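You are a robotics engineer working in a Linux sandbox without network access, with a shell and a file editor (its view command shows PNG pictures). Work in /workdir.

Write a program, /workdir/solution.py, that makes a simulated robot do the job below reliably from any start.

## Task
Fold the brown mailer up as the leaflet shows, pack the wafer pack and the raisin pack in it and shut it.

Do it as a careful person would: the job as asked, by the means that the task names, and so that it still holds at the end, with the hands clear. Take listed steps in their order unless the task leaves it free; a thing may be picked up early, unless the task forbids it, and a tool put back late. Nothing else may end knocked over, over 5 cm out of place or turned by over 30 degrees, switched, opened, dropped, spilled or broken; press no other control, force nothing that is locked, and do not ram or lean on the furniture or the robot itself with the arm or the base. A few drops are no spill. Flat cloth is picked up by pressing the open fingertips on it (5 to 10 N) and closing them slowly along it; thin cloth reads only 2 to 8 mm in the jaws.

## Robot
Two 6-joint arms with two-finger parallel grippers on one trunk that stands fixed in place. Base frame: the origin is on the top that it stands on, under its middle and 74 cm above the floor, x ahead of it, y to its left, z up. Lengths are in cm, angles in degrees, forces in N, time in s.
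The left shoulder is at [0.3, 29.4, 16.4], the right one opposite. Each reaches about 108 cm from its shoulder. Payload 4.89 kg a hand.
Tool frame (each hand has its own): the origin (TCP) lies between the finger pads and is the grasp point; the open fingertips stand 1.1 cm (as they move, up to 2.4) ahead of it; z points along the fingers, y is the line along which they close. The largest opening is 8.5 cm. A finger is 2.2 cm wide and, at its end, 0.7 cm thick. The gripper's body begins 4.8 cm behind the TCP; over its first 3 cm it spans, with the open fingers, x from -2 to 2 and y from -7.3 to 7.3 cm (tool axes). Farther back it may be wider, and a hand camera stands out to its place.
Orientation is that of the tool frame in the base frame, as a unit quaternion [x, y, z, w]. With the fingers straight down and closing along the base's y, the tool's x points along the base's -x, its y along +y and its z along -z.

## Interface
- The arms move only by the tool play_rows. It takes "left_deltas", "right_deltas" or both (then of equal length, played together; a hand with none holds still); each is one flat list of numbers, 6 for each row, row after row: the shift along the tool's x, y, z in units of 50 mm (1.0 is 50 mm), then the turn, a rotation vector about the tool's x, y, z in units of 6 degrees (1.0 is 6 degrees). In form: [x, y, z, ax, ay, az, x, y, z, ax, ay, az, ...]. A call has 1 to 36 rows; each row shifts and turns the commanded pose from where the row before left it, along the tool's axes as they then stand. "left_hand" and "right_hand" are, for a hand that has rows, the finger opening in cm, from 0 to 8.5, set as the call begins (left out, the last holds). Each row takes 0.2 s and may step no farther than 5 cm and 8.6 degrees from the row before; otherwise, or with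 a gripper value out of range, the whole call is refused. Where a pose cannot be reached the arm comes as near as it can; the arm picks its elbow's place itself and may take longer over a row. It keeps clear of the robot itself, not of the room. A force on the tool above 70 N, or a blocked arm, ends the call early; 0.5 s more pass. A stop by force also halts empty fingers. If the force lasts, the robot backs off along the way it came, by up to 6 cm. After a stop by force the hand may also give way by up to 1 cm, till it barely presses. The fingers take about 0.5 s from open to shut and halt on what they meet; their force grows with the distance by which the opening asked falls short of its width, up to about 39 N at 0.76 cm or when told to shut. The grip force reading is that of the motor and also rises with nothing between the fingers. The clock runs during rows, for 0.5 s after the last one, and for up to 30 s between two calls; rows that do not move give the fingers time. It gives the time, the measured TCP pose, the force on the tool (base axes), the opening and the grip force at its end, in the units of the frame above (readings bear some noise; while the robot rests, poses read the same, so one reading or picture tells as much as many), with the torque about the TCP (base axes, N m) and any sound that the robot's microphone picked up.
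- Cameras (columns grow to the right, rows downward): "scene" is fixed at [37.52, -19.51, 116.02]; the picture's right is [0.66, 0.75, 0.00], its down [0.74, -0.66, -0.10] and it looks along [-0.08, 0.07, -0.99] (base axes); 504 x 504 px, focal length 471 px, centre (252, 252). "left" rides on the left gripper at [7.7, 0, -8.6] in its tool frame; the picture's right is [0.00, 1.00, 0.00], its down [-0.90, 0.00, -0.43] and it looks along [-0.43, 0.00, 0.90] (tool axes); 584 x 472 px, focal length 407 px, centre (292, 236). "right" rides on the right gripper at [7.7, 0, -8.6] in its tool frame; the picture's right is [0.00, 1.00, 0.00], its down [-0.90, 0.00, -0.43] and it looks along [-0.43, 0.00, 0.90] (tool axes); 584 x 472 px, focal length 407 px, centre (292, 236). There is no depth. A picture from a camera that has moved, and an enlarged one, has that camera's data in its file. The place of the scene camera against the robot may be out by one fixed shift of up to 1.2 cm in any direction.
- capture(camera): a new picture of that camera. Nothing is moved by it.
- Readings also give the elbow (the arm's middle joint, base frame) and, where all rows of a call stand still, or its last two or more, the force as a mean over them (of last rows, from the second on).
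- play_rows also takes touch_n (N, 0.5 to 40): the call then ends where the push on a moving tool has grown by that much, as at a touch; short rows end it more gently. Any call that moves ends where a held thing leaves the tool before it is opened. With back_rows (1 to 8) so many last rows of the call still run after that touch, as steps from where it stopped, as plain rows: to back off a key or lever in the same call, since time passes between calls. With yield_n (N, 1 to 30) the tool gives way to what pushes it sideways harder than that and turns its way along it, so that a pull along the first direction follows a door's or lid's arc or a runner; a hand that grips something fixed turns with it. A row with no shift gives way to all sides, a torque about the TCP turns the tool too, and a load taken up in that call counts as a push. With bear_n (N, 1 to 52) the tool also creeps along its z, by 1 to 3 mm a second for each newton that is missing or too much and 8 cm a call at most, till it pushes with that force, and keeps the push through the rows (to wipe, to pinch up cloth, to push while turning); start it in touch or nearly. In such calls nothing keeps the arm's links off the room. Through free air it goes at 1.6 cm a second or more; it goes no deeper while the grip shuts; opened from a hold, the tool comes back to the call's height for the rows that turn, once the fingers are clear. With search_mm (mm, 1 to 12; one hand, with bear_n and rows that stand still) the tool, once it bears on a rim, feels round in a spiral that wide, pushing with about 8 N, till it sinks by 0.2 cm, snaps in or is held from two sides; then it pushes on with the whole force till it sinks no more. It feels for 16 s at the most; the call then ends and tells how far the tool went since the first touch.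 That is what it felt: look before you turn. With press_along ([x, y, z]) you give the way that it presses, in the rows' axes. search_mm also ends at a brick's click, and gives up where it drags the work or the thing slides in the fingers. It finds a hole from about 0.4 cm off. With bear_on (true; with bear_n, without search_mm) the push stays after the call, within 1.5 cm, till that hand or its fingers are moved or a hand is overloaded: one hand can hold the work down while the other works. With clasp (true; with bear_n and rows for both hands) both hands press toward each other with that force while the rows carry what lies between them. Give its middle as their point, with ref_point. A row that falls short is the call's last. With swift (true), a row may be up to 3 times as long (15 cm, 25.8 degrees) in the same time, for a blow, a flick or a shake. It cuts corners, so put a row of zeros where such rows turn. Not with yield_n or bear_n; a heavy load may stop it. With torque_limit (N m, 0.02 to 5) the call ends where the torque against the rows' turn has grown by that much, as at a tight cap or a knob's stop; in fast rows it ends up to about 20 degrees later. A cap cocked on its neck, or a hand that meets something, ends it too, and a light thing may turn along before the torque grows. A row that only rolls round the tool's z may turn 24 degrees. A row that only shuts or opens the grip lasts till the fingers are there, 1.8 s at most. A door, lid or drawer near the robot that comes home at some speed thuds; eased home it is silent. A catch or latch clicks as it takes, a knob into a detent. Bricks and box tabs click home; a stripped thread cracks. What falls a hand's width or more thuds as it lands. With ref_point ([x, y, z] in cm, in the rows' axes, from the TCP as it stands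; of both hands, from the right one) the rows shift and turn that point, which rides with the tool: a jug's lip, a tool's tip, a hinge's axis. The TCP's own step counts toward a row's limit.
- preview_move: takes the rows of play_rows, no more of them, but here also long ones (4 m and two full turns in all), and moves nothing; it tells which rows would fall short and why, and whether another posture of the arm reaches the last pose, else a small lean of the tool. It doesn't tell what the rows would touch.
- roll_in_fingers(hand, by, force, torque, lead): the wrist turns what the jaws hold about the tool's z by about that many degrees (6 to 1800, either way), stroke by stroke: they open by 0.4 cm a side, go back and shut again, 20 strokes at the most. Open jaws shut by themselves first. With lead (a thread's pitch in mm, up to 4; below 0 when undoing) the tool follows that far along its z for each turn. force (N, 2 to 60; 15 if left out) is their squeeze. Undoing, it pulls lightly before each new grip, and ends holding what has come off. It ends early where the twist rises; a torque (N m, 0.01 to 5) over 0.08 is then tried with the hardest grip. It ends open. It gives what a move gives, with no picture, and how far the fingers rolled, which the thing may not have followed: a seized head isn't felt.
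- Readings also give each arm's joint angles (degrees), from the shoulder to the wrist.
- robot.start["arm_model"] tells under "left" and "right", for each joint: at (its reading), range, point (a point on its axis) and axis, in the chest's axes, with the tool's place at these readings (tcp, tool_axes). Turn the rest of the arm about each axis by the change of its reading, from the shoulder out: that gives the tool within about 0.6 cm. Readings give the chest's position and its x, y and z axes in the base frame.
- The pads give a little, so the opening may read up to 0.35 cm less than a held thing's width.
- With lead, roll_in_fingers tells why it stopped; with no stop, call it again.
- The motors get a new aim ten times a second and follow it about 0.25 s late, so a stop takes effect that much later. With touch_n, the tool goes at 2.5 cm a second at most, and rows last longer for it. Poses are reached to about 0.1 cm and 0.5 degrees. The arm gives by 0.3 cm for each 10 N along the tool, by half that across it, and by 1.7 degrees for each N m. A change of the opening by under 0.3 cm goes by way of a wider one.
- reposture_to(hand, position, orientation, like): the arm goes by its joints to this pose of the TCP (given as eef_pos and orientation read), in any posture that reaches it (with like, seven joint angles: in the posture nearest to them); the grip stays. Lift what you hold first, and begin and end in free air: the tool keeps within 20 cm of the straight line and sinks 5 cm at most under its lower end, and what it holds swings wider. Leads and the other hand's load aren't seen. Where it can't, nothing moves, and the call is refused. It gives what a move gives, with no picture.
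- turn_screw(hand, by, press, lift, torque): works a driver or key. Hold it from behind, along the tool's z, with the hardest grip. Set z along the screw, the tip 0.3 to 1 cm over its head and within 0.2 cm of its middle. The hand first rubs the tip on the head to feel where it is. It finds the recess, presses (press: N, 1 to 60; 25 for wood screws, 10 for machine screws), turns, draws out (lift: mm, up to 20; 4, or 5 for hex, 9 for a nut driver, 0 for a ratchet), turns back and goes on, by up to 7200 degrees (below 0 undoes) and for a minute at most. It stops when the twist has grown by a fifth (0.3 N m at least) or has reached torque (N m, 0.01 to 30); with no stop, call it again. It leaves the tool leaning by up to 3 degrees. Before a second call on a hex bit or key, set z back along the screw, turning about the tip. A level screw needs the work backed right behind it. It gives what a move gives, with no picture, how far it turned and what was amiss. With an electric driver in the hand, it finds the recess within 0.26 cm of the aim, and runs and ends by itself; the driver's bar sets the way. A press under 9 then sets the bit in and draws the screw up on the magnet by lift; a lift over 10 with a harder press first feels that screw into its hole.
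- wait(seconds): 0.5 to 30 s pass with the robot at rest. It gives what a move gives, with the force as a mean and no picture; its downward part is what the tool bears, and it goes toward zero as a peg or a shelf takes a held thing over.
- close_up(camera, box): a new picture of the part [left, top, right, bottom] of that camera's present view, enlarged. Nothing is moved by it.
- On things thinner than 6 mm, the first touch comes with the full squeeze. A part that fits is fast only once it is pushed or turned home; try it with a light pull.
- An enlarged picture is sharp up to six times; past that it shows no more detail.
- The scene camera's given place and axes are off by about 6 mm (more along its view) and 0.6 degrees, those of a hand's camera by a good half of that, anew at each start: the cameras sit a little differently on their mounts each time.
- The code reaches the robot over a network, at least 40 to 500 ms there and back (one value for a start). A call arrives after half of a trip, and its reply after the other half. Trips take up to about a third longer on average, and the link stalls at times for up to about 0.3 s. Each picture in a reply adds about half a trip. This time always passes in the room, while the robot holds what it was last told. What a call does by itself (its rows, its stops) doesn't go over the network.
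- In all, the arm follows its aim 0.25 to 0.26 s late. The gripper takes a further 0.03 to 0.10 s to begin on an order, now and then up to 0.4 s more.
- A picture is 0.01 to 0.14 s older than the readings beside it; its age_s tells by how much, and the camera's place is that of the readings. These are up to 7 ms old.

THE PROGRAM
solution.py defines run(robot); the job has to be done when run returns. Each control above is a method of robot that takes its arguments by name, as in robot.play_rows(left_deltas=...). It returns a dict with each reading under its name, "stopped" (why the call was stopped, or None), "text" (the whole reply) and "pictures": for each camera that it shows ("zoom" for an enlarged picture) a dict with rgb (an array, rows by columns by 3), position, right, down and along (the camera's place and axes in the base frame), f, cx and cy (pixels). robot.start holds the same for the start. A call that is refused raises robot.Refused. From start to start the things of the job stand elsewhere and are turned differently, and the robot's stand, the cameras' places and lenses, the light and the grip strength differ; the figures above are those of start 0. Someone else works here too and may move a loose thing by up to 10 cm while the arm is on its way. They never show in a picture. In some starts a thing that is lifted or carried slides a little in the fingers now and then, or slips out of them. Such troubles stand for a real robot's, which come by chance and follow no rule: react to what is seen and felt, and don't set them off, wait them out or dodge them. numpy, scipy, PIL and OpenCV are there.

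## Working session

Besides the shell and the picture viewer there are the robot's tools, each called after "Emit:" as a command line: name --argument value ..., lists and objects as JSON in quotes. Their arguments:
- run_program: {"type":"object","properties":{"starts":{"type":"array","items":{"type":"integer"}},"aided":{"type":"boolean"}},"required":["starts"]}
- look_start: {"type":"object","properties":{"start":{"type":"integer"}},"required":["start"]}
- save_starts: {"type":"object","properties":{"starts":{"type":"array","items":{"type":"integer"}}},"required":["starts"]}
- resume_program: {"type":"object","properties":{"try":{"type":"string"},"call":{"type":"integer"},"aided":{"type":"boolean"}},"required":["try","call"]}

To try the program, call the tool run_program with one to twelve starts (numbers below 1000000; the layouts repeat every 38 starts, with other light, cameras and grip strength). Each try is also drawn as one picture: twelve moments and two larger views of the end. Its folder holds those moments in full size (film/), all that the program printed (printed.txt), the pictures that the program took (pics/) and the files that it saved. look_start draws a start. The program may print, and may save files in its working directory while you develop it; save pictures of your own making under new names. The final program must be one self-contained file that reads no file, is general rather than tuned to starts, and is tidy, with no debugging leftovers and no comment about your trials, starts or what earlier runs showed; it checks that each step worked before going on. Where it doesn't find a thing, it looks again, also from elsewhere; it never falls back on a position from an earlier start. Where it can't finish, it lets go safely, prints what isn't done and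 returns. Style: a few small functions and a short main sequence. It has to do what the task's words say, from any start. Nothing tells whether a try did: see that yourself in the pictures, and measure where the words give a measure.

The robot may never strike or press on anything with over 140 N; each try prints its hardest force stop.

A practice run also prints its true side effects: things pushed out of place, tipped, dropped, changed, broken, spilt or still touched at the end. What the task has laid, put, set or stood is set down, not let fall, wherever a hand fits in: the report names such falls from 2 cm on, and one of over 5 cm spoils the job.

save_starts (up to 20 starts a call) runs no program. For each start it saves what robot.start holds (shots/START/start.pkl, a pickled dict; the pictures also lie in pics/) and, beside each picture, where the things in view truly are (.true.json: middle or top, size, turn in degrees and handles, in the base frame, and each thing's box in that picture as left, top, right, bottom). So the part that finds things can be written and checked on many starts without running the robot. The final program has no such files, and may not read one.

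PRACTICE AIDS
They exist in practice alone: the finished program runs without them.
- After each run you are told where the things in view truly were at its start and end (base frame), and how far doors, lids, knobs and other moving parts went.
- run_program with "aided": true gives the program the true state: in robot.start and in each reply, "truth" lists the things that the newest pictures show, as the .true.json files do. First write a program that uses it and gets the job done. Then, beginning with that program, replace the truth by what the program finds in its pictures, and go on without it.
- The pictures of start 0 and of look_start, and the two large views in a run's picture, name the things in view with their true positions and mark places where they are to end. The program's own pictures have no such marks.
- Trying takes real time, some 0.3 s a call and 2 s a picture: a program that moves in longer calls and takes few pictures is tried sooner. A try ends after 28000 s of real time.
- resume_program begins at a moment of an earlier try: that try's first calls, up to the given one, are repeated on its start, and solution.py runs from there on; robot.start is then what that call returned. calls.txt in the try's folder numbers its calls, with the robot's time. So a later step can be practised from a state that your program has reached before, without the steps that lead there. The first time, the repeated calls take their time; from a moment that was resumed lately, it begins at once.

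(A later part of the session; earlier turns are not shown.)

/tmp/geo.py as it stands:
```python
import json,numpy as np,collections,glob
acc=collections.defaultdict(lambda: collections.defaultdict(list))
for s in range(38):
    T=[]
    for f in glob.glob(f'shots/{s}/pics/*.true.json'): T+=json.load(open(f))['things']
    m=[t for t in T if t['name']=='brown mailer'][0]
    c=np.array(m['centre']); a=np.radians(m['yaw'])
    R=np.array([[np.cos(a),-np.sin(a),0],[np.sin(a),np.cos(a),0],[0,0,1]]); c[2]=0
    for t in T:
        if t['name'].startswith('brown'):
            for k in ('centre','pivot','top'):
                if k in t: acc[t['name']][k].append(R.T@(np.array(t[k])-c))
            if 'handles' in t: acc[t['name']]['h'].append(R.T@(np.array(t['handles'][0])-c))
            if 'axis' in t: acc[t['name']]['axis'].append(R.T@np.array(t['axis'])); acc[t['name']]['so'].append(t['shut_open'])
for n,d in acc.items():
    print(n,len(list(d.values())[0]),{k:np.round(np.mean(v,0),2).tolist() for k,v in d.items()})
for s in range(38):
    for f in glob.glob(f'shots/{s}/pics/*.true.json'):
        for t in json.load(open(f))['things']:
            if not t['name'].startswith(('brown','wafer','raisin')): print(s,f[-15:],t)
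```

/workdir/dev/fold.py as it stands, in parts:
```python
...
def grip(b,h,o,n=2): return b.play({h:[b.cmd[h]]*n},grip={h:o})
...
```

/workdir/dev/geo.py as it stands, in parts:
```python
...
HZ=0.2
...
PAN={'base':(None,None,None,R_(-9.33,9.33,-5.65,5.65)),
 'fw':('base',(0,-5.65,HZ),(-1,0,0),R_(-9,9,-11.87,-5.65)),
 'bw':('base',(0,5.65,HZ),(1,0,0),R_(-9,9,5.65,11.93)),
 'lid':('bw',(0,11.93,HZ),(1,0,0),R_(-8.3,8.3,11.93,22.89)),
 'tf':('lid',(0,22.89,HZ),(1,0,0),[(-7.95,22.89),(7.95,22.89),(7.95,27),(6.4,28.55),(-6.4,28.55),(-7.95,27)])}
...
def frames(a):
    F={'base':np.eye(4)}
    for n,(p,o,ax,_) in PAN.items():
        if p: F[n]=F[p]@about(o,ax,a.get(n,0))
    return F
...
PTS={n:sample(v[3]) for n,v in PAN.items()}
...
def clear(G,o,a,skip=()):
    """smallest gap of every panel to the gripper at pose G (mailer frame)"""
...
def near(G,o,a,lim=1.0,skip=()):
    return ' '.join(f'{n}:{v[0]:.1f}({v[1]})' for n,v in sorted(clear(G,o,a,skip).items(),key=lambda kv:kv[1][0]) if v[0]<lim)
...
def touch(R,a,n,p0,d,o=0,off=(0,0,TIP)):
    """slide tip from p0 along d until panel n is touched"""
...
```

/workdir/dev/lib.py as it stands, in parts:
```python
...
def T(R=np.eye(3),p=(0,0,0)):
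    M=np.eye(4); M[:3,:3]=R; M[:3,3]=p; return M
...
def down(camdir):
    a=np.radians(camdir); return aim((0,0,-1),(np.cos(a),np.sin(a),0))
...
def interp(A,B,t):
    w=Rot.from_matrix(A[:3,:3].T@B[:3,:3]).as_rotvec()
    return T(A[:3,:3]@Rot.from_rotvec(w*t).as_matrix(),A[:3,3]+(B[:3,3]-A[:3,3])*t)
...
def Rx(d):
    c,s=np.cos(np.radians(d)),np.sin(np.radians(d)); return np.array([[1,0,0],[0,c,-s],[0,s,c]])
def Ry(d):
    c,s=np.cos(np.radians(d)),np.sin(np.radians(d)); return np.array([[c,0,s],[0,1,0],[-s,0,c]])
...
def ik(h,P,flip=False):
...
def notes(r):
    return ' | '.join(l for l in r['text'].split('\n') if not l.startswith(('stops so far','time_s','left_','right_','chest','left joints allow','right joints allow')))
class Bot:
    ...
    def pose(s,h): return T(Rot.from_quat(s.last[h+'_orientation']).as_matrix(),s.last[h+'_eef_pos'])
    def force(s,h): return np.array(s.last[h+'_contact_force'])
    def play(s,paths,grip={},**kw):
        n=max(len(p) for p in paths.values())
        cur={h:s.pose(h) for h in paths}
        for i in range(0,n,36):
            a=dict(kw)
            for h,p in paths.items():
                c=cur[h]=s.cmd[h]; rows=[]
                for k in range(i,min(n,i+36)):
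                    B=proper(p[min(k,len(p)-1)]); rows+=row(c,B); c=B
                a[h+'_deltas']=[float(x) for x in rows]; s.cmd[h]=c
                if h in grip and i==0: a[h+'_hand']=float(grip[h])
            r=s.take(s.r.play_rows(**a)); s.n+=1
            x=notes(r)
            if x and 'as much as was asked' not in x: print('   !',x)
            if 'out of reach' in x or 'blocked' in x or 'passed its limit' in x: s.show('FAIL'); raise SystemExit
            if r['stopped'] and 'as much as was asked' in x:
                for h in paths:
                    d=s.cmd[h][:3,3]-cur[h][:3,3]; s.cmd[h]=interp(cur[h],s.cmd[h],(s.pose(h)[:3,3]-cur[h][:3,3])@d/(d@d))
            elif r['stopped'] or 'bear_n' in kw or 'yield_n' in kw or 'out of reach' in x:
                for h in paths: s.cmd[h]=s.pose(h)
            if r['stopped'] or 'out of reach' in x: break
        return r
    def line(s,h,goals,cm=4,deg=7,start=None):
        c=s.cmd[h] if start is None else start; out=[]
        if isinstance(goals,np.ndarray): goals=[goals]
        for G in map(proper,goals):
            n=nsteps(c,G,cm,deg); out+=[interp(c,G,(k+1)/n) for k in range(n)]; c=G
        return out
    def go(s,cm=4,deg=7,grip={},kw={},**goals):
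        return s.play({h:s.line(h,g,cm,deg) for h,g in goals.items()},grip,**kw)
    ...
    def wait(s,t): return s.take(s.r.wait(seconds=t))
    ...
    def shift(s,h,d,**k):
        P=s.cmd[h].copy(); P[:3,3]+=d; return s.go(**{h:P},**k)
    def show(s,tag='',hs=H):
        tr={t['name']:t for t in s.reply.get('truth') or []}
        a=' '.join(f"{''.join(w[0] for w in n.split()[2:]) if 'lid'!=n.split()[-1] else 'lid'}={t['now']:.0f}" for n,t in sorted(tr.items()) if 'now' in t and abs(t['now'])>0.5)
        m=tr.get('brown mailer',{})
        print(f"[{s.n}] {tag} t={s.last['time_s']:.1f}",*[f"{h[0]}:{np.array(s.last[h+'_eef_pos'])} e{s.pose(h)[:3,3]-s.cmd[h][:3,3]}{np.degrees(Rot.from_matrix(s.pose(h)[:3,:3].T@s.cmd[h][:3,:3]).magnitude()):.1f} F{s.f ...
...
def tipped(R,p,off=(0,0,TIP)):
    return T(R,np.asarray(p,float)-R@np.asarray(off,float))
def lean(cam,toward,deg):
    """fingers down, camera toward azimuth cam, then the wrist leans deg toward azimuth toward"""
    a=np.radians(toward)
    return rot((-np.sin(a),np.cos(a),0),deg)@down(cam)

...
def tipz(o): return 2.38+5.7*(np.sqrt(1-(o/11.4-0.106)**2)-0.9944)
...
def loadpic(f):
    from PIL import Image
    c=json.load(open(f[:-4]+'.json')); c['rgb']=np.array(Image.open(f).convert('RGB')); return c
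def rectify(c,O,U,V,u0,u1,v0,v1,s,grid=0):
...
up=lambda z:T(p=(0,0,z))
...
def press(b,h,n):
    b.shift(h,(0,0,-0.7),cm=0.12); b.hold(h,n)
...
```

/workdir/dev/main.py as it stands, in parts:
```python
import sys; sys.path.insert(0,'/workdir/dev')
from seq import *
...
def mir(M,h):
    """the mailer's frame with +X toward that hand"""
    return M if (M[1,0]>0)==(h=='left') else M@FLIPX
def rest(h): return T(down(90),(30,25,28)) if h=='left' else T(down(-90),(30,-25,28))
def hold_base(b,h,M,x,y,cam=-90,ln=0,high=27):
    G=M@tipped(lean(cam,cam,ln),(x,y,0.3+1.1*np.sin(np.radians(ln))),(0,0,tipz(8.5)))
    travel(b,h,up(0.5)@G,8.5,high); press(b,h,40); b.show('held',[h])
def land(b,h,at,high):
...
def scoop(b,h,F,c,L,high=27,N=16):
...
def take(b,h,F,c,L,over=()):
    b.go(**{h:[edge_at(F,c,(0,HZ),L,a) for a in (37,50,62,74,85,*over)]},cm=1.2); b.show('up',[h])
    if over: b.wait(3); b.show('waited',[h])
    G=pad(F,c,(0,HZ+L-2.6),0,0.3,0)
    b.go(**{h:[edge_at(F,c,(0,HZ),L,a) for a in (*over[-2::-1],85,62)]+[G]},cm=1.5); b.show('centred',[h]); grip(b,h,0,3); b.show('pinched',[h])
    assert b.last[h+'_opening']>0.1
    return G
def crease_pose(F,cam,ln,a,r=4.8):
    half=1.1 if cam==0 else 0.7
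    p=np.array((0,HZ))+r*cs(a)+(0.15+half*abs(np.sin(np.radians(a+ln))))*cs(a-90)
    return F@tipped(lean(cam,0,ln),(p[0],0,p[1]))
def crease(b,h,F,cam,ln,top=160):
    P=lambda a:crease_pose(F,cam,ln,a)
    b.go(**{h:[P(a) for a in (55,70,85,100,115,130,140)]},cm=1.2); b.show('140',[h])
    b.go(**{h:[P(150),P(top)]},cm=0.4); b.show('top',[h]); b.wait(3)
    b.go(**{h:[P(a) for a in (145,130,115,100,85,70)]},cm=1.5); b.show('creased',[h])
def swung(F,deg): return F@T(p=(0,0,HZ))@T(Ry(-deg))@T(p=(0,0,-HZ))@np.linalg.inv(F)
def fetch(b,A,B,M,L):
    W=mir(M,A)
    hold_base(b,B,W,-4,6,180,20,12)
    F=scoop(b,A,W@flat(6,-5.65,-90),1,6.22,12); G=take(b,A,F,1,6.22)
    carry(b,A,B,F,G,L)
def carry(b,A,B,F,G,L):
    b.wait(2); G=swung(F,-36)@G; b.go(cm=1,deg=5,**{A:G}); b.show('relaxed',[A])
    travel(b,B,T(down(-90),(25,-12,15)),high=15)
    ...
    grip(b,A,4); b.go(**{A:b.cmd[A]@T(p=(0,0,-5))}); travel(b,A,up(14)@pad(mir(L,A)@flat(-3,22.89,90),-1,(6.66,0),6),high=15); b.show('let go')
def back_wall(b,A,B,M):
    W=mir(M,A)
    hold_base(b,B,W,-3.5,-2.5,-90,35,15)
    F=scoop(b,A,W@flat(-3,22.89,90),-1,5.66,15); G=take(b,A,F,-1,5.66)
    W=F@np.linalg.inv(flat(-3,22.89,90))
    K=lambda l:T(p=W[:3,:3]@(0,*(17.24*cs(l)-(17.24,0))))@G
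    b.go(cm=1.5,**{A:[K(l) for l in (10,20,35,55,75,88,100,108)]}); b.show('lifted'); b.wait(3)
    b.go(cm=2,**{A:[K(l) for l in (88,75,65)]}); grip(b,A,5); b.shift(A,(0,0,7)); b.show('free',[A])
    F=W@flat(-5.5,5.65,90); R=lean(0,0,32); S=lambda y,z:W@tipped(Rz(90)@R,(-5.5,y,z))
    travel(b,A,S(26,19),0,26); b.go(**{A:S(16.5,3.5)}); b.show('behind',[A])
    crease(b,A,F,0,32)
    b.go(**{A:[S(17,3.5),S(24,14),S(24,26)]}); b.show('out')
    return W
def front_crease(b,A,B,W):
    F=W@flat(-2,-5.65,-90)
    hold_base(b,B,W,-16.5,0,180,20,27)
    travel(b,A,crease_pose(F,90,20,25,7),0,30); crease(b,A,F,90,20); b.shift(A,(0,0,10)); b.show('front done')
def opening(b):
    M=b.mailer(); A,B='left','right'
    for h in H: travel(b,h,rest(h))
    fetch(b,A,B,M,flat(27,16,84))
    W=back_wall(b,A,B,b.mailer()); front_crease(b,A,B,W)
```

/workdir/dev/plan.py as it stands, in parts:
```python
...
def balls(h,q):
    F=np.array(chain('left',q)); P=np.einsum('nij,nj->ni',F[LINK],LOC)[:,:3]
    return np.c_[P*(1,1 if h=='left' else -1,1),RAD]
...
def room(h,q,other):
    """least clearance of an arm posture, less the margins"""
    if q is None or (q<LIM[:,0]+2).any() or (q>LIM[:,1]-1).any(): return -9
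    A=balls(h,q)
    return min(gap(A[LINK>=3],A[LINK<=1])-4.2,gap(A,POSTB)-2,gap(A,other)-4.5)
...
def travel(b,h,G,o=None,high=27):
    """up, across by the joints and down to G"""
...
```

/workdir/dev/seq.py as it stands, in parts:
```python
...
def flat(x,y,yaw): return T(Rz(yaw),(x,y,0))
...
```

View /workdir/runs/061_start5/film.png

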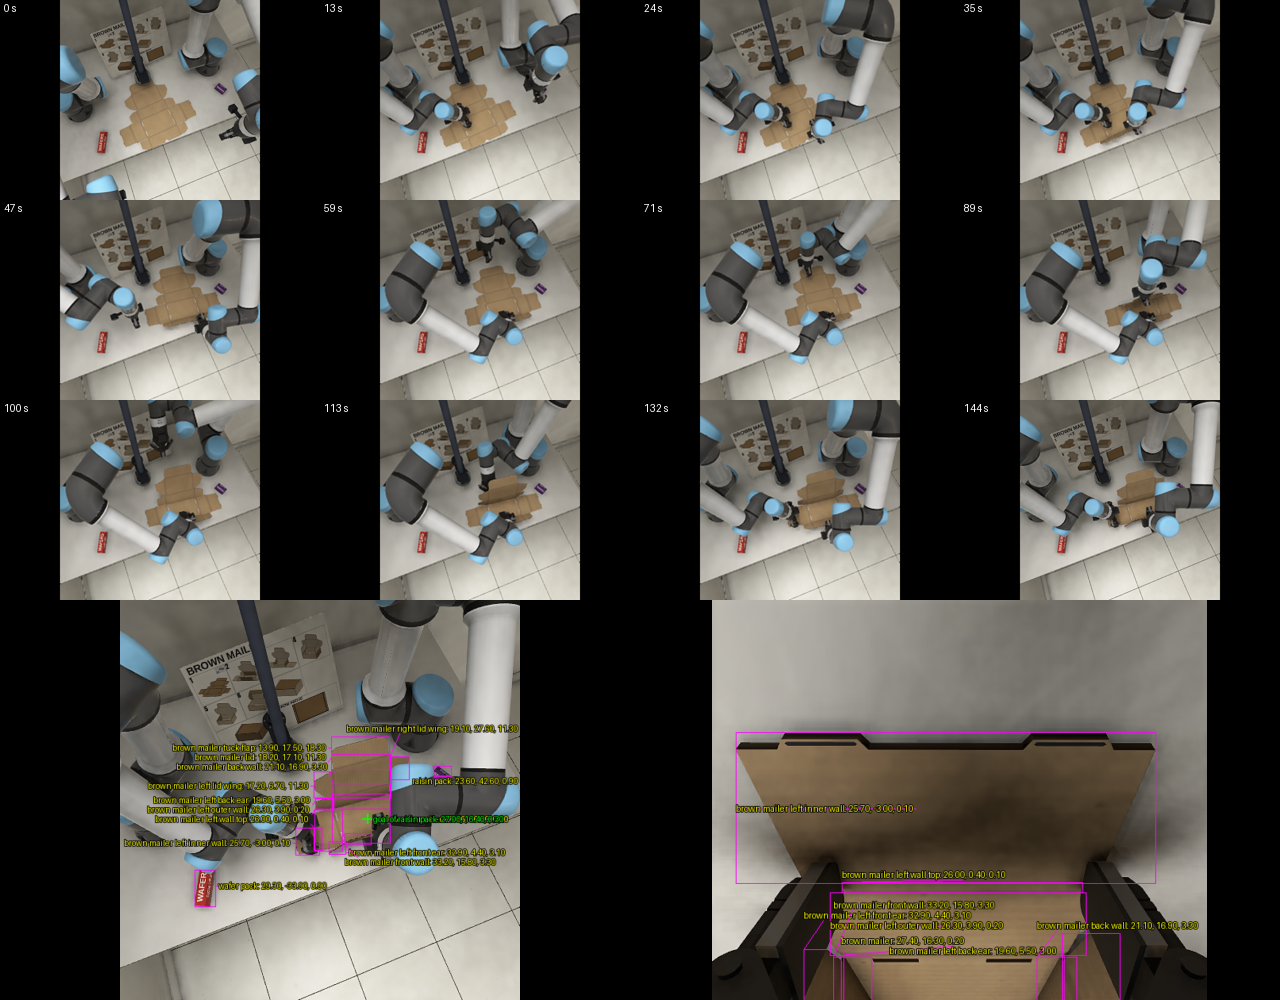

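```bash
cd /workdir; cat dev/lay.py; ls shots/0 shots/0/pics 2>/dev/null; python - <<'EOF'
import json,glob,numpy as np
for s in range(38):
    th={}
    for f in glob.glob(f'shots/{s}/**/*.true.json',recursive=True):
        d=json.load(open(f)); d=d if isinstance(d,list) else d.get('things',d)
        for t in d: th[t['name']]=t
    g=lambda n:(f"({th[n]['centre'][0]:5.1f},{th[n]['centre'][1]:5.1f},{th[n].get('yaw',0):5.0f})" if n in th else ' '*19)
    print(f'{s:2d}',g('brown mailer'),'leaf',g('mailer leaflet'),'waf',g('wafer pack'),'rai',g('raisin pack'),[n for n in th if not n.startswith(('brown','wafer','raisin','mailer leaf','goal'))])
EOF
```

```text
import json,glob,numpy as np
def things(s):
    out={}
    for f in glob.glob(f'/workdir/shots/{s}/pics/*.true.json'):
        for t in json.load(open(f))['things']: out[t['name']]=t
    return out
if __name__=='__main__':
    for s in range(38):
        T=things(s); r=[]
        for n in ('brown mailer','wafer pack','raisin pack'):
            t=T.get(n); r.append(f"{t['centre'][0]:5.1f} {t['centre'][1]:5.1f} {t['yaw']:5.0f}" if t else ' '*17)
        o=[(n,t.get('centre'),t.get('yaw'),t.get('size')) for n,t in T.items() if not n.startswith(('brown','wafer','raisin'))]
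        print(s,' | '.join(r),o)
shots/0:
pics
start.pkl

shots/0/pics:
000_left.json
000_left.png
000_left.true.json
000_right.json
000_right.png
000_right.true.json
000_scene.json
000_scene.png
000_scene.true.json
 0 ( 20.2, -4.2,  116) leaf                     waf ( 24.1,-45.0,  150) rai ( 14.6, 26.0,   54) []
 1 ( 21.0,  3.2,   86) leaf                     waf ( 19.1,-32.2,  162) rai ( 12.1, 28.7,   75) []
 2 ( 23.4,  1.5,   79) leaf                     waf (  4.3,-23.6, -137) rai ( 12.0, 24.4,    4) []
 3 ( 11.4, 12.9,  -92) leaf ( 51.6, 21.2,  -78) waf ( 32.3, 46.7,   67) rai                     []
 4 ( 25.2, -0.4,   95) leaf                     waf ( 21.2,-43.3,  131) rai ( 23.7, 37.1,   -5) []
 5 ( 29.7, -0.6,   94) leaf                     waf ( 29.3,-33.9,  156) rai ( 23.6, 42.6, -154) []
 6 ( 16.3,  7.2,   84) leaf                     waf ( 22.5,-25.5,  172) rai ( 19.5, 36.7,  -61) []
 7 ( 28.4,  5.2,   69) leaf                     waf ( 23.8,-33.2,   87) rai ( 24.9, 32.3,  -28) []
 8 ( 11.8,  9.8,  -91) leaf ( 52.1, 10.2,  -99) waf ( 23.8, 39.0, -170) rai ( 13.7,-24.8,   22) []
 9 ( 20.3, -1.1,  121) leaf                     waf ( 10.4,-27.7,  -47) rai ( 14.4, 24.7,  116) []
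10 ( 22.7,  3.5,  108) leaf                     waf ( 20.3,-25.2, -175) rai ( 27.8, 35.8, -163) []
11 ( 28.1,  8.2,   95) leaf                     waf (  8.0,-26.7, -161) rai ( 14.5, 29.9,   90) []
12 ( 17.0,  4.3,   89) leaf                     waf ( 26.9,-27.5,   26) rai ( 17.8, 36.5,  130) []
13 ( 24.7,  9.5,  107) leaf                     waf ( 22.8,-32.3, -167) rai ( 20.8, 39.0,    1) []
14 ( 16.5,  0.3,   68) leaf                     waf ( 16.3,-31.7,   69) rai ( 13.4, 21.3,  166) []
15 ( 18.4,  9.5,   58) leaf                     waf ( 22.1,-26.5,  -86) rai                     []
16 ( 23.0,  4.9,   79) leaf                     waf ( 11.3,-26.0,   72) rai ( -0.5, 26.5,  141) []
17 (  5.0,-21.1, -128) leaf ( 45.8, -7.5,  -78) waf (  6.8, 12.9, -156) rai                     []
18 (  0.0, 17.4,  -70) leaf ( 47.2, 11.3,  -81) waf ( 25.1, 51.0,  156) rai ( 22.7,-19.8,   79) []
19 ( 24.2,  1.6,   71) leaf                     waf                     rai ( 24.1, 29.0,  -84) []
20 ( 22.7,  1.0,   64) leaf                     waf ( 28.6,-32.3,  163) rai ( 32.0, 32.5,  119) []
21 ( 22.1, -6.1,   68) leaf                     waf (  3.9,-26.9,  -88) rai ( 23.5, 37.3, -160) []
22 ( 23.7,-12.0,   75) leaf                     waf ( 33.2,-38.3,  -79) rai ( 22.5, 30.6,   48) []
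23 ( 15.1,  5.6,   68) leaf                     waf (  0.9,-26.5,  -56) rai ( 20.6, 37.6,  -91) []
24 ( 27.5, -6.3,   77) leaf                     waf                     rai ( 23.0, 33.6,  -99) []
25 ( 24.4,  2.2,  116) leaf                     waf ( 15.3,-26.8,  129) rai ( 28.5, 36.5,  -52) []
26 ( 24.1,  9.4,  114) leaf                     waf ( 15.4,-23.7,   71) rai                     []
27 (  3.6, 21.3, -107) leaf ( 48.4,  2.0,  -89) waf ( 26.7, 40.0,   22) rai ( 13.0, -6.1,   10) []
28 ( 22.5,  5.2,  107) leaf                     waf (  9.9,-26.2, -124) rai ( 24.6, 38.6,  135) []
29 ( 24.9, 11.2,   88) leaf                     waf (  7.1,-21.7,   42) rai ( 19.8, 40.1,  130) []
30 ( 18.6, 10.0,   75) leaf                     waf ( 13.8,-21.3,   91) rai                     []
31 ( 24.1, -3.3,   82) leaf                     waf ( 27.8,-35.1,   61) rai ( 18.7, 28.5,  177) []
32 ( 20.1, -4.6,   98) leaf                     waf ( -0.3,-29.1,  -40) rai (  2.2, 27.4,  -69) []
33 (  0.9, 17.6, -107) leaf ( 46.0,  3.1,  -89) waf ( 29.2, 49.3,   37) rai (  7.9,-20.4,   50) []
34 ( 16.9,-11.1,  110) leaf                     waf ( 15.7,-62.7,  -44) rai ( 23.0, 13.1,   12) []
35 (  7.6, 18.0,  -62) leaf ( 47.1,  7.4,  -96) waf ( 23.8, 54.4,  173) rai ( 27.4,-16.0,  150) []
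36 ( 12.8, -6.9,  -96) leaf ( 52.6,-10.2, -101) waf ( 13.1, 26.3,  158) rai ( 20.6,-40.7,   24) []
37 (  3.6,-20.9,  -77) leaf ( 44.5,-11.6,  -90) waf ( 23.9, 19.9,  163) rai ( 21.0,-39.1,   71) []
```

```bash
cd /workdir; cat > /tmp/w/t.py <<'EOF'
import sys; sys.path.insert(0,'/workdir/dev')
from lib import *
import cv2
ims=[]
for s in (5,7,11,24,4,29,13,25,26,19,22,2):
    c=loadpic(f'/workdir/shots/{s}/pics/000_scene.png')
    im=rectify(c,(0,0,0),(1,0,0),(0,1,0),-30,50,-50,50,4,10); cv2.putText(im,str(s),(250,390),0,0.8,(255,0,0),2); ims.append(im)
cv2.imwrite('/tmp/w/a.png',np.vstack([np.hstack(ims[i:i+4]) for i in (0,4,8)])[...,::-1])
EOF
python /tmp/w/t.py
```

```text
(no output)
```

View /tmp/w/a.png

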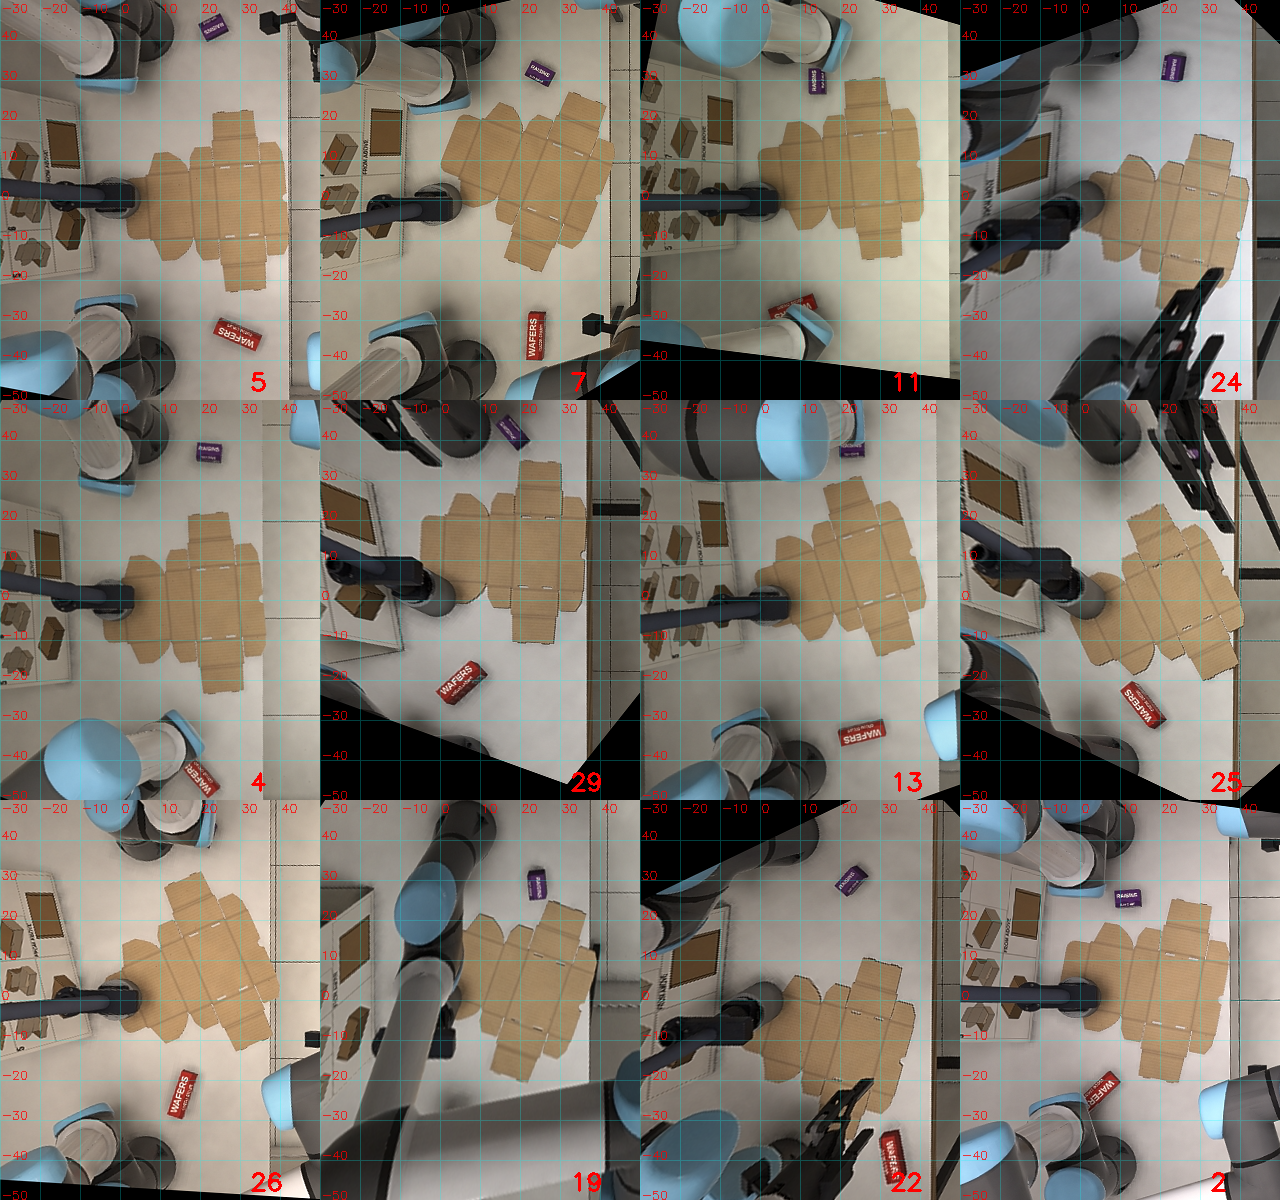

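```bash
cd /workdir; python - <<'EOF'
s=open('dev/main.py').read()
i=s.index('def crease_pose'); j=s.index('def swung')
s=s[:i]+'''def crease_pose(F,cam,ln,a,r=4.8):
    half=1.1 if cam==0 else 0.7
    p=np.array((0,HZ))+r*cs(a)+(0.15+half*abs(np.sin(np.radians(a+ln))))*cs(a-90)
    return F@tipped(lean(cam,0,ln),(p[0],0,p[1]))
def crease(b,h,wall,cam,leans,top=156):
    """wall(): the hinge's frame as it is now"""
    P=lambda a:crease_pose(wall(),cam,np.interp(a,(115,145),leans),a)
    b.go(**{h:[P(a) for a in (55,70,85,100,115,130,140) if a>100 or cam]},cm=1.2); b.show('140',[h])
    a=top
    for _ in range(5):
        b.play({h:b.line(h,P(a),0.3)+[P(a)]*3}); e=(np.linalg.inv(wall())@b.pose(h)-np.linalg.inv(wall())@P(top))[[0,2],3]@cs(top-90)
        b.show(f'top {a:.0f} short {np.degrees(e/4.8):.1f}',[h])
        if e<0.12 or np.linalg.norm(b.force(h))>40: break
        a+=min(5,np.degrees(e/4.8)+1)
    b.wait(2); b.show('waited',[h])
    b.go(**{h:[P(a) for a in (145,130,115,100,85,70)]},cm=1.5); b.show('creased',[h])
'''+s[j:]
s=s.replace("travel(b,h,up(0.5)@G,8.5,high); press(b,h,40); b.show('held',[h])","travel(b,h,up(0.5)@G,8.5,high); press(b,h,40); b.show('held',[h]); return follow(b,h,M)")
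s=s.replace("def hold_base","""def follow(b,h,M):
    p=b.pose(h)[:3,3]
    return lambda:T(p=(b.pose(h)[:3,3]-p)*(1,1,0))@M
def hold_base""")
i=s.index('def back_wall'); j=s.index('def opening')
s=s[:i]+'''def back_wall(b,A,B,M):
    W=hold_base(b,B,mir(M,A),-3.5,-2.5,-90,35,15); W0=W()
    F=scoop(b,A,W0@flat(-3,22.89,90),-1,5.66,15); G=take(b,A,F,-1,5.66)
    K=lambda l:T(p=W0[:3,:3]@(0,*(17.24*cs(l)-(17.24,0))))@G
    b.go(cm=1.5,**{A:[K(l) for l in (10,20,35,55,75,88,100,108)]}); b.show('lifted'); b.wait(3)
    b.go(cm=2,**{A:[K(l) for l in (88,75,65)]}); grip(b,A,5); b.shift(A,(0,0,7)); b.show('free',[A])
    return back_push(b,A,W)
def back_push(b,A,W):
    X0=-5; S=lambda y,z,ln=12:W()@tipped(lean(90,90,ln),(X0,y,z))
    travel(b,A,S(26,9),0,26); b.go(**{A:[S(24,4.5),S(18,4.5,5)]},cm=2); b.show('behind',[A]); b.go(**{A:S(10,4.5,0)},cm=2); b.show('behind',[A])
    crease(b,A,lambda:W()@flat(X0,5.65,90),0,(0,30))
    b.go(**{A:[S(19,4.5,0),S(24,9),S(24,26)]}); b.show('out')
    return W()
def front_crease(b,A,B,W):
    W=hold_base(b,B,W,-16.5,0,180,20,27); wall=lambda:W()@flat(-2,-5.65,-90)
    travel(b,A,crease_pose(wall(),90,20,25,7),0,30); crease(b,A,wall,90,(20,20)); b.shift(A,(0,0,10)); b.show('front done')
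'''+s[j:]
open('dev/main.py','w').write(s)
s=open('dev/lib.py').read()
s=s.replace("""            x=notes(r)
""","""            x=' | '.join(t for t in notes(r).split(' | ') if not t.startswith('hardest press'))
""")
open('dev/lib.py','w').write(s)
EOF
cat >> dev/geo.py <<'EOF'
def armgap(B,LINK,M,a):
    """gap between the arm's balls (not the hand) and the card"""
    F=frames(a); out=[]
    for n in PAN:
        P=(PTS[n]@(M@F[n]).T)[:,:3]; A=B[LINK<5]
        out.append((round(float((np.linalg.norm(P[:,None]-A[None,:,:3],axis=2)-A[None,:,3]).min()),1),n))
    return min(out)
EOF
cat > /tmp/w/t.py <<'EOF'
import sys; sys.path.insert(0,'/workdir/dev')
from main import *
import geo
M=W=flat(27.5,16,84); X0=-5
hold=W@tipped(lean(-90,-90,35),(-3.5,-2.5,0.93),(0,0,tipz(8.5))); ob=balls('right',ik('right',hold))
S=lambda y,z,ln=12:W@tipped(lean(90,90,ln),(X0,y,z)); F=W@flat(X0,5.65,90)
def settle_lid(G,lo=50):
    for l in range(lo,160):
        c=geo.clear(np.linalg.inv(M)@G,0,dict(bw=l,lid=min(0,110-l)),[k for k in geo.PAN if k not in('bw','lid','tf')])
        if min(c[k][0] for k in ('bw','lid','tf'))>-0.05: return l
for n,G in [(k,S(*k)) for k in ((26,26),(26,9),(24,4.5),(21,4.5,8),(18,4.5,5),(14,4.5,2),(10,4.5,0))]+[(a,crease_pose(F,0,np.interp(a,(115,145),(0,30)),a)) for a in (115,130,140,156)]:
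    q=ik('left',G); l=settle_lid(G,50 if not isinstance(n,int) else 100) or 156; print(n,q,round(room('left',q,ob),1),l,geo.armgap(balls('left',q),LINK,M,dict(bw=l,lid=min(0,110-l))))
EOF
python /tmp/w/t.py
```

```text
(26, 26) [ 83.59 -32.5  123.53  93.64 101.72  77.32] 3.5 50 (7.5, 'rlw')
(26, 9) [ 83.59 -23.3  145.51 124.82 101.72  77.32] 3.1 50 (7.5, 'rlw')
(24, 4.5) [ 79.34 -16.95 150.81 137.35 101.49  72.99] 0.7 50 (7.5, 'rlw')
(21, 4.5, 8) [ 69.28 -18.67 151.15 136.1   97.14  63.05] 1.4 59 (6.8, 'tf')
(18, 4.5, 5) [ 60.8  -18.65 150.58 134.81  94.08  54.7 ] 3.0 68 (6.0, 'tf')
(14, 4.5, 2) [ 51.74 -16.65 148.78 133.53  91.43  45.72] 5.9 81 (5.7, 'tf')
(10, 4.5, 0) [ 44.92 -13.3  146.19 132.89  90.    38.92] 5.0 96 (6.1, 'tf')
115 [ 39.01  -9.17 142.19 133.01  90.    33.01] 0.6 122 (8.7, 'tf')
130 [ 44.98  -7.36 148.53 152.93  99.37  38.01] -0.7 130 (11.6, 'tf')
140 [ 49.6   -1.2  152.49 169.95 106.94  40.79] -1.7 140 (12.3, 'tf')
156 [ 51.33   6.38 154.26 182.73 110.83  41.22] -3.0 156 (13.0, 'riw')
```

```bash
cd /workdir; sed -i 's/np.interp(a,(115,145),leans)/np.interp(a,(100,135),leans)/; s/for a in (55,70,85,100,115,130,140) if a>100 or cam/for a in (55,70,85,100,115,130,140) if a>90 or cam/' dev/main.py; grep -n "96\.[0-9] s" runs/061_start5/calls.txt; cat > solution.py <<'EOF'
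import sys; sys.path.insert(0,'/workdir/dev')
from main import *
def run(robot):
    b=Bot(robot); b.show('start'); A,B='left','right'
    W=back_push(b,A,follow(b,B,flat(27.53,16.1,84))); front_crease(b,A,B,W)
EOF
```

```text
49:49 96.5 s play_rows
```

Emit:
resume_program --try "runs/061_start5" --call 49 --aided true

```text
start 5: the program ran to its end; ended at 153 s after 25 calls; force stops 0; side effects: mailer left inner is still touched; picture: runs/062_start5/film.png
truly, at the start (base frame, cm): brown mailer middle [29.7, -0.6, 0.2], turned 94.0 degrees; wafer pack middle [29.3, -33.9, 0.9], turned 156.0 degrees; brown mailer inside top [29.3, -0.7, 0.3], turned 94.0 degrees; raisin pack middle [23.6, 42.6, 0.9], turned -154.0 degrees; brown mailer right front ear middle [37.5, 11.4, 0.2], turned to -0.0 degrees (shut 90.0, open 0.0); brown mailer right inner wall middle [28.3, 18.7, 0.2], turned to 0.0 degrees (shut 90.0, open 0.0); brown mailer right wall top middle [28.6, 15.3, 0.2], turned to 0.0 degrees (shut 90.0, open 0.0); brown mailer left front ear middle [39.1, -11.5, 0.2], turned to -0.0 degrees (shut 90.0, open 0.0); brown mailer right outer wall middle [28.8, 11.8, 0.2], turned to -0.0 degrees (shut 90.0, open 0.0); brown mailer front wall middle [38.4, 0.0, 0.2], turned to 0.0 degrees (shut 90.0, open 0.0); brown mailer left inner wall middle [31.0, -20.0, 0.2], turned to 0.0 degrees (shut 90.0, open 0.0); brown mailer left wall top middle [30.8, -16.6, 0.2], turned to 0.0 degrees (shut 90.0, open 0.0); brown mailer left outer wall middle [30.6, -13.1, 0.2], turned to -0.0 degrees (shut 90.0, open 0.0); brown mailer right back ear middle [20.2, 10.2, 0.2], turned to 0.0 degrees (shut 90.0, open 0.0)
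truly, at the end (base frame, cm): brown mailer middle [27.5, 16.1, 0.2], turned 84.0 degrees; wafer pack middle [29.3, -33.9, 0.9], turned 156.0 degrees; brown mailer inside top [27.1, 16.1, 0.3], turned 84.0 degrees; raisin pack middle [23.6, 42.6, 0.9], turned -154.0 degrees; brown mailer left wall top middle [25.8, 0.2, 0.1], turned to -1.3 degrees (shut 90.0, open 0.0); brown mailer left inner wall middle [25.4, -3.2, 0.1], turned to 1.5 degrees (shut 90.0, open 0.0); brown mailer left outer wall middle [26.1, 3.7, 0.2], turned to -0.0 degrees (shut 90.0, open 0.0); brown mailer left front ear middle [33.2, 4.3, 3.2], turned to -34.4 degrees (shut 90.0, open 0.0); brown mailer left back ear middle [19.3, 5.8, 3.1], turned to -31.6 degrees (shut 90.0, open 0.0); brown mailer left lid wing middle [18.7, 6.5, 11.7], turned to 0.2 degrees (shut 90.0, open 0.0); brown mailer front wall middle [33.0, 15.5, 3.3], turned to 92.9 degrees (shut 90.0, open 0.0); brown mailer lid middle [19.9, 16.9, 11.6], turned to -17.7 degrees (shut 90.0, open 0.0); brown mailer back wall middle [21.8, 16.7, 3.3], turned to 88.2 degrees (shut 90.0, open 0.0); brown mailer right front ear middle [35.6, 26.3, 3.2], turned to -34.4 degrees (shut 90.0, open 0.0); brown mailer tuck flap middle [17.2, 17.2, 19.5], turned to 2.1 degrees (shut 90.0, open 0.0); brown mailer right lid wing middle [21.0, 27.4, 11.7], turned to 0.3 degrees (shut 90.0, open 0.0)
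truly, parts that move: brown mailer right front ear turns from 90 (shut) to 0 (open) degrees: -0 at the start, -70.8 to -0 on the way, -34.4 at the end; brown mailer right inner wall turns from 90 (shut) to 0 (open) degrees: 0 at the start, 0 to 0 on the way, -0 at the end; brown mailer right wall top turns from 90 (shut) to 0 (open) degrees: 0 at the start, 0 to 0 on the way, 0 at the end; brown mailer left front ear turns from 90 (shut) to 0 (open) degrees: -0 at the start, -70.8 to -0 on the way, -34.4 at the end; brown mailer right outer wall turns from 90 (shut) to 0 (open) degrees: -0 at the start, -0 to 0.4 on the way, 0 at the end; brown mailer front wall turns from 90 (shut) to 0 (open) degrees: 0 at the start, 0 to 160.5 on the way, 92.9 at the end; brown mailer left inner wall turns from 90 (shut) to 0 (open) degrees: 0 at the start, 0 to 1.5 on the way, 1.5 at the end; brown mailer left wall top turns from 90 (shut) to 0 (open) degrees: 0 at the start, -1.4 to 0 on the way, -1.3 at the end
20.3] o0.0 | M [27.6, 16.1, 0.2] 84.0 0 bw=152 fw=48 lbe=-46 lid=-39 rbe=-46 tf=2
[8] top 169 short -0.7 t=113.3 l:[24.62 11.36  4.46] e[-0.19  0.01  0.8 ]0.6 F[-6.4  0.7 20. ] o0.0 | M [27.6, 16.1, 0.2] 84.0 0 bw=155 fw=48 lbe=-59 lid=-45 rbe=-59 tf=2
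[8] waited t=116.0 l:[24.64 11.37  4.38] e[-0.17  0.02  0.72]0.7 F[-5.3  1.6 18.6] o0.0 | M [27.6, 16.1, 0.2] 84.0 0 bw=157 fw=48 lbe=-63 lid=-46 rbe=-63 tf=2
[9] creased t=118.6 l:[18.57 12.08  6.66] e[-0.09  0.07 -0.03]0.3 F[-0.6 -0.1  0. ] o0.0 | M [27.6, 16.1, 0.2] 84.0 0 bw=110 fw=48 lbe=-32 lid=-17 rbe=-32 tf=2
[10] out t=121.3 l:[ 2.61 13.59 28.23] e[-0.04 -0.09 -0.1 ]0.2 F[-0.1  0.  -0.1] o0.0 r:[30.3  12.24  1.71] e[ 0.   -0.01 -0.01]0.2 F[ 1.7 -1.4 40.1] o8.6 | M [27.6, 16.2, 0.2] 84.0 0 bw=89 fw=48 lbe=-32 lid=-18 rbe=-32 tf=2
[14] held t=131.1 r:[25.65 -0.67  1.59] e[0. 0. 0.]0.0 F[-6.8 -2.7 39.6] o8.54 | M [27.5, 16.1, 0.2] 84.0 0 bw=88 fw=48 lbe=-32 liw=1 lwt=-1 lid=-18 rbe=-32 tf=2
[17] 140 t=140.0 l:[30.61 13.87  6.03] e[0.25 0.09 0.21]0.2 F[ 1.5 -1.4  2.9] o0.0 | M [27.5, 16.1, 0.2] 84.0 0 bw=88 fw=134 lbe=-32 liw=2 lwt=-1 lid=-18 rbe=-32
[18] top 156 short 9.4 t=142.4 l:[29.93 13.91  5.24] e[0.43 0.02 0.67]0.3 F[ 5.6  3.1 16. ] o0.0 | M [27.5, 16.1, 0.2] 84.0 0 bw=88 fw=145 lbe=-32 lfe=-15 liw=2 lwt=-1 lid=-18 rbe=-32 rfe=-15
[19] top 161 short 5.8 t=144.0 l:[29.8  13.91  4.97] e[0.48 0.01 0.82]0.3 F[ 5.4  4.8 20.1] o0.0 | M [27.5, 16.1, 0.2] 84.0 0 bw=88 fw=148 lbe=-32 lfe=-26 liw=2 lwt=-1 lid=-18 rbe=-32 rfe=-26
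[20] top 166 short 2.5 t=145.6 l:[29.67 13.95  4.73] e[0.47 0.03 0.92]0.2 F[ 5.   1.1 23.1] o0.0 | M [27.5, 16.1, 0.2] 84.0 0 bw=88 fw=152 lbe=-32 lfe=-36 liw=2 lwt=-1 lid=-18 rbe=-32 rfe=-36
[21] top 170 short -1.3 t=147.1 l:[29.55 13.94  4.43] e[0.42 0.02 0.86]0.2 F[ 2.9  2.8 22.8] o0.0 | M [27.5, 16.1, 0.2] 84.0 0 bw=88 fw=156 lbe=-32 lfe=-51 liw=2 lwt=-1 lid=-18 rbe=-32 rfe=-51
[21] waited t=149.7 l:[29.36 13.94  4.07] e[0.23 0.02 0.5 ]0.2 F[ 0.1  1.1 13.4] o0.0 | M [27.5, 16.1, 0.2] 84.0 0 bw=88 fw=160 lbe=-32 lfe=-71 liw=2 lwt=-1 lid=-18 rbe=-32 rfe=-71
[22] creased t=151.7 l:[36.28 13.31  6.83] e[0.07 0.13 0.17]0.2 F[ 0.1 -0.6 -0.3] o0.0 | M [27.5, 16.1, 0.2] 84.0 0 bw=88 fw=93 lbe=-32 lfe=-34 liw=2 lwt=-1 lid=-18 rbe=-32 rfe=-34
[23] front done t=152.9 l:[36.39 13.18 16.85] e[ 0.18 -0.    0.19]0.3 F[0.3 1.  0. ] o0.0 r:[25.69 -0.66  1.59] e[0.04 0.01 0.  ]0.2 F[-4.4 -4.1 38.5] o8.57 | M [27.5, 16.1, 0.2] 84.0 0 bw=88 fw=93 lbe=-32 lfe=-34 liw=2 lwt=-1 lid=-18 rfe=-34 tf=2
```

```bash
cd /workdir; cat > /tmp/w/t.py <<'EOF'
import sys; sys.path.insert(0,'/workdir/dev')
from main import *
import geo
def tilt(out,front,cam=0): return Rx(front)@Ry(out)@down(cam)
S=flat(27,-6,90)
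hold=S@tipped(lean(180,180,10),(-5.5,-5.65,0.9)); ob=balls('right',ik('right',hold))
base=dict(fw=89,bw=88,lid=-18,rfe=-33,rbe=-33)
def key(n,a,r,out,front,z,st,gap=0):
    sy=1 if n=='rbe' else -1
    d=np.array([np.cos(np.radians(a)),-sy*np.sin(np.radians(a)),0]); nrm=np.array([np.sin(np.radians(a)),sy*np.cos(np.radians(a)),0])
    A={**base,**st,n:a}; R=tilt(out,front)
    p,g=geo.touch(R,A,n,np.array([9,5.65*sy,z])+r*d+3*nrm,-nrm); p=p+gap*nrm
    G=tipped(R,p); q=ik('left',S@G)
    print(f'{n} a={a} tip({p[0]:.2f},{p[1]:.2f},{z},{out},{front}) by {g[1]} at r={np.hypot(g[2][0]-9,g[2][1]-5.65*sy):.1f} z={g[2][2]:.1f} |',geo.near(G,0,A,1.5,[n]),'| room',round(room('left',q,ob),1),geo.armgap(balls('left',q),LINK,S,A))
for k in ((-40,4,35,0,2.0,{},0.7),(-20,4,35,2,2.2,{}),(0,4,35,8,2.4,{}),(25,3.8,33,16,2.8,{}),(50,3.7,27,20,3,{}),(75,3.6,17,20,3.2,{}),(100,3.5,8,19,3.3,{}),(125,3.5,2,19,3.3,{}),(150,3.6,0,20,3.3,{})): key('rbe',*k)
st=dict(rbe=85)
for k in ((-40,4,0,8,3.3,st,0.7),(0,3.7,0,8,3.3,st),(30,3.6,4,6,3.3,st),(60,3.5,7,3,3.3,st),(90,3.4,8,0,3.3,st),(120,3.4,5,0,3.3,st),(150,3.6,2,0,3.3,st)): key('rfe',*k)
EOF
python /tmp/w/t.py
```

```text
rbe a=-40 tip(9.63,11.13,2.0,35,0) by back+ at r=5.2 z=4.5 | rlw:-0.6(body) table:1.4(pad+) | room -2.6 (10.7, 'rlw')
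rbe a=-20 tip(11.98,9.15,2.2,35,2) by back+ at r=5.2 z=4.5 | rlw:-0.5(block) | room -9 (12.6, 'rlw')
rbe a=0 tip(13.00,7.71,2.4,35,8) by back+ at r=4.6 z=4.9 | rlw:0.6(block) | room -1.7 (14.0, 'rlw')
rbe a=25 tip(13.29,5.85,2.8,33,16) by back+ at r=4.9 z=4.8 |  | room 2.7 (15.1, 'rlw')
rbe a=50 tip(12.74,3.96,3,27,20) by back+ at r=4.7 z=3.6 | rlw:0.5(palm) | room 7.7 (15.2, 'rlw')
rbe a=75 tip(11.31,2.54,3.2,17,20) by back+ at r=4.9 z=3.7 | rlw:1.3(palm) | room 9.3 (14.6, 'rlw')
rbe a=100 tip(9.69,1.97,3.3,8,19) by pad- at r=3.1 z=3.6 |  | room 5.8 (13.3, 'tf')
rbe a=125 tip(8.23,1.91,3.3,2,19) by back- at r=3.4 z=4.6 | fw:1.4(palm) rfe:1.4(palm) | room 3.2 (12.1, 'tf')
rbe a=150 tip(6.59,2.63,3.3,0,20) by back- at r=3.9 z=4.3 | fw:1.1(palm) rfe:1.3(palm) rlw:1.5(palm) lid:1.5(palm) | room 1.6 (11.2, 'tf')
rfe a=-40 tip(10.40,-10.20,3.3,0,8) by back- at r=4.0 z=4.3 |  | room 6.0 (16.5, 'tf')
rfe a=0 tip(12.70,-7.12,3.3,0,8) by back- at r=2.8 z=4.3 |  | room 6.9 (15.3, 'tf')
rfe a=30 tip(13.02,-5.41,3.3,4,6) by back- at r=3.2 z=4.3 |  | room 7.8 (14.6, 'tf')
rfe a=60 tip(12.22,-3.47,3.3,7,3) by back- at r=4.2 z=4.4 |  | room 7.7 (13.3, 'tf')
rfe a=90 tip(10.24,-2.25,3.3,8,0) by pad+ at r=2.7 z=3.6 | fw:1.1(knuckle+) rbe:1.5(back-) | room 6.4 (11.3, 'tf')
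rfe a=120 tip(8.77,-1.85,3.3,5,0) by back+ at r=2.7 z=4.1 | rbe:1.1(back-) fw:1.2(knuckle+) | room 4.5 (9.8, 'tf')
rfe a=150 tip(6.77,-2.31,3.3,2,0) by back+ at r=3.8 z=5.4 | fw:0.8(knuckle+) | room 1.9 (8.7, 'tf')
```

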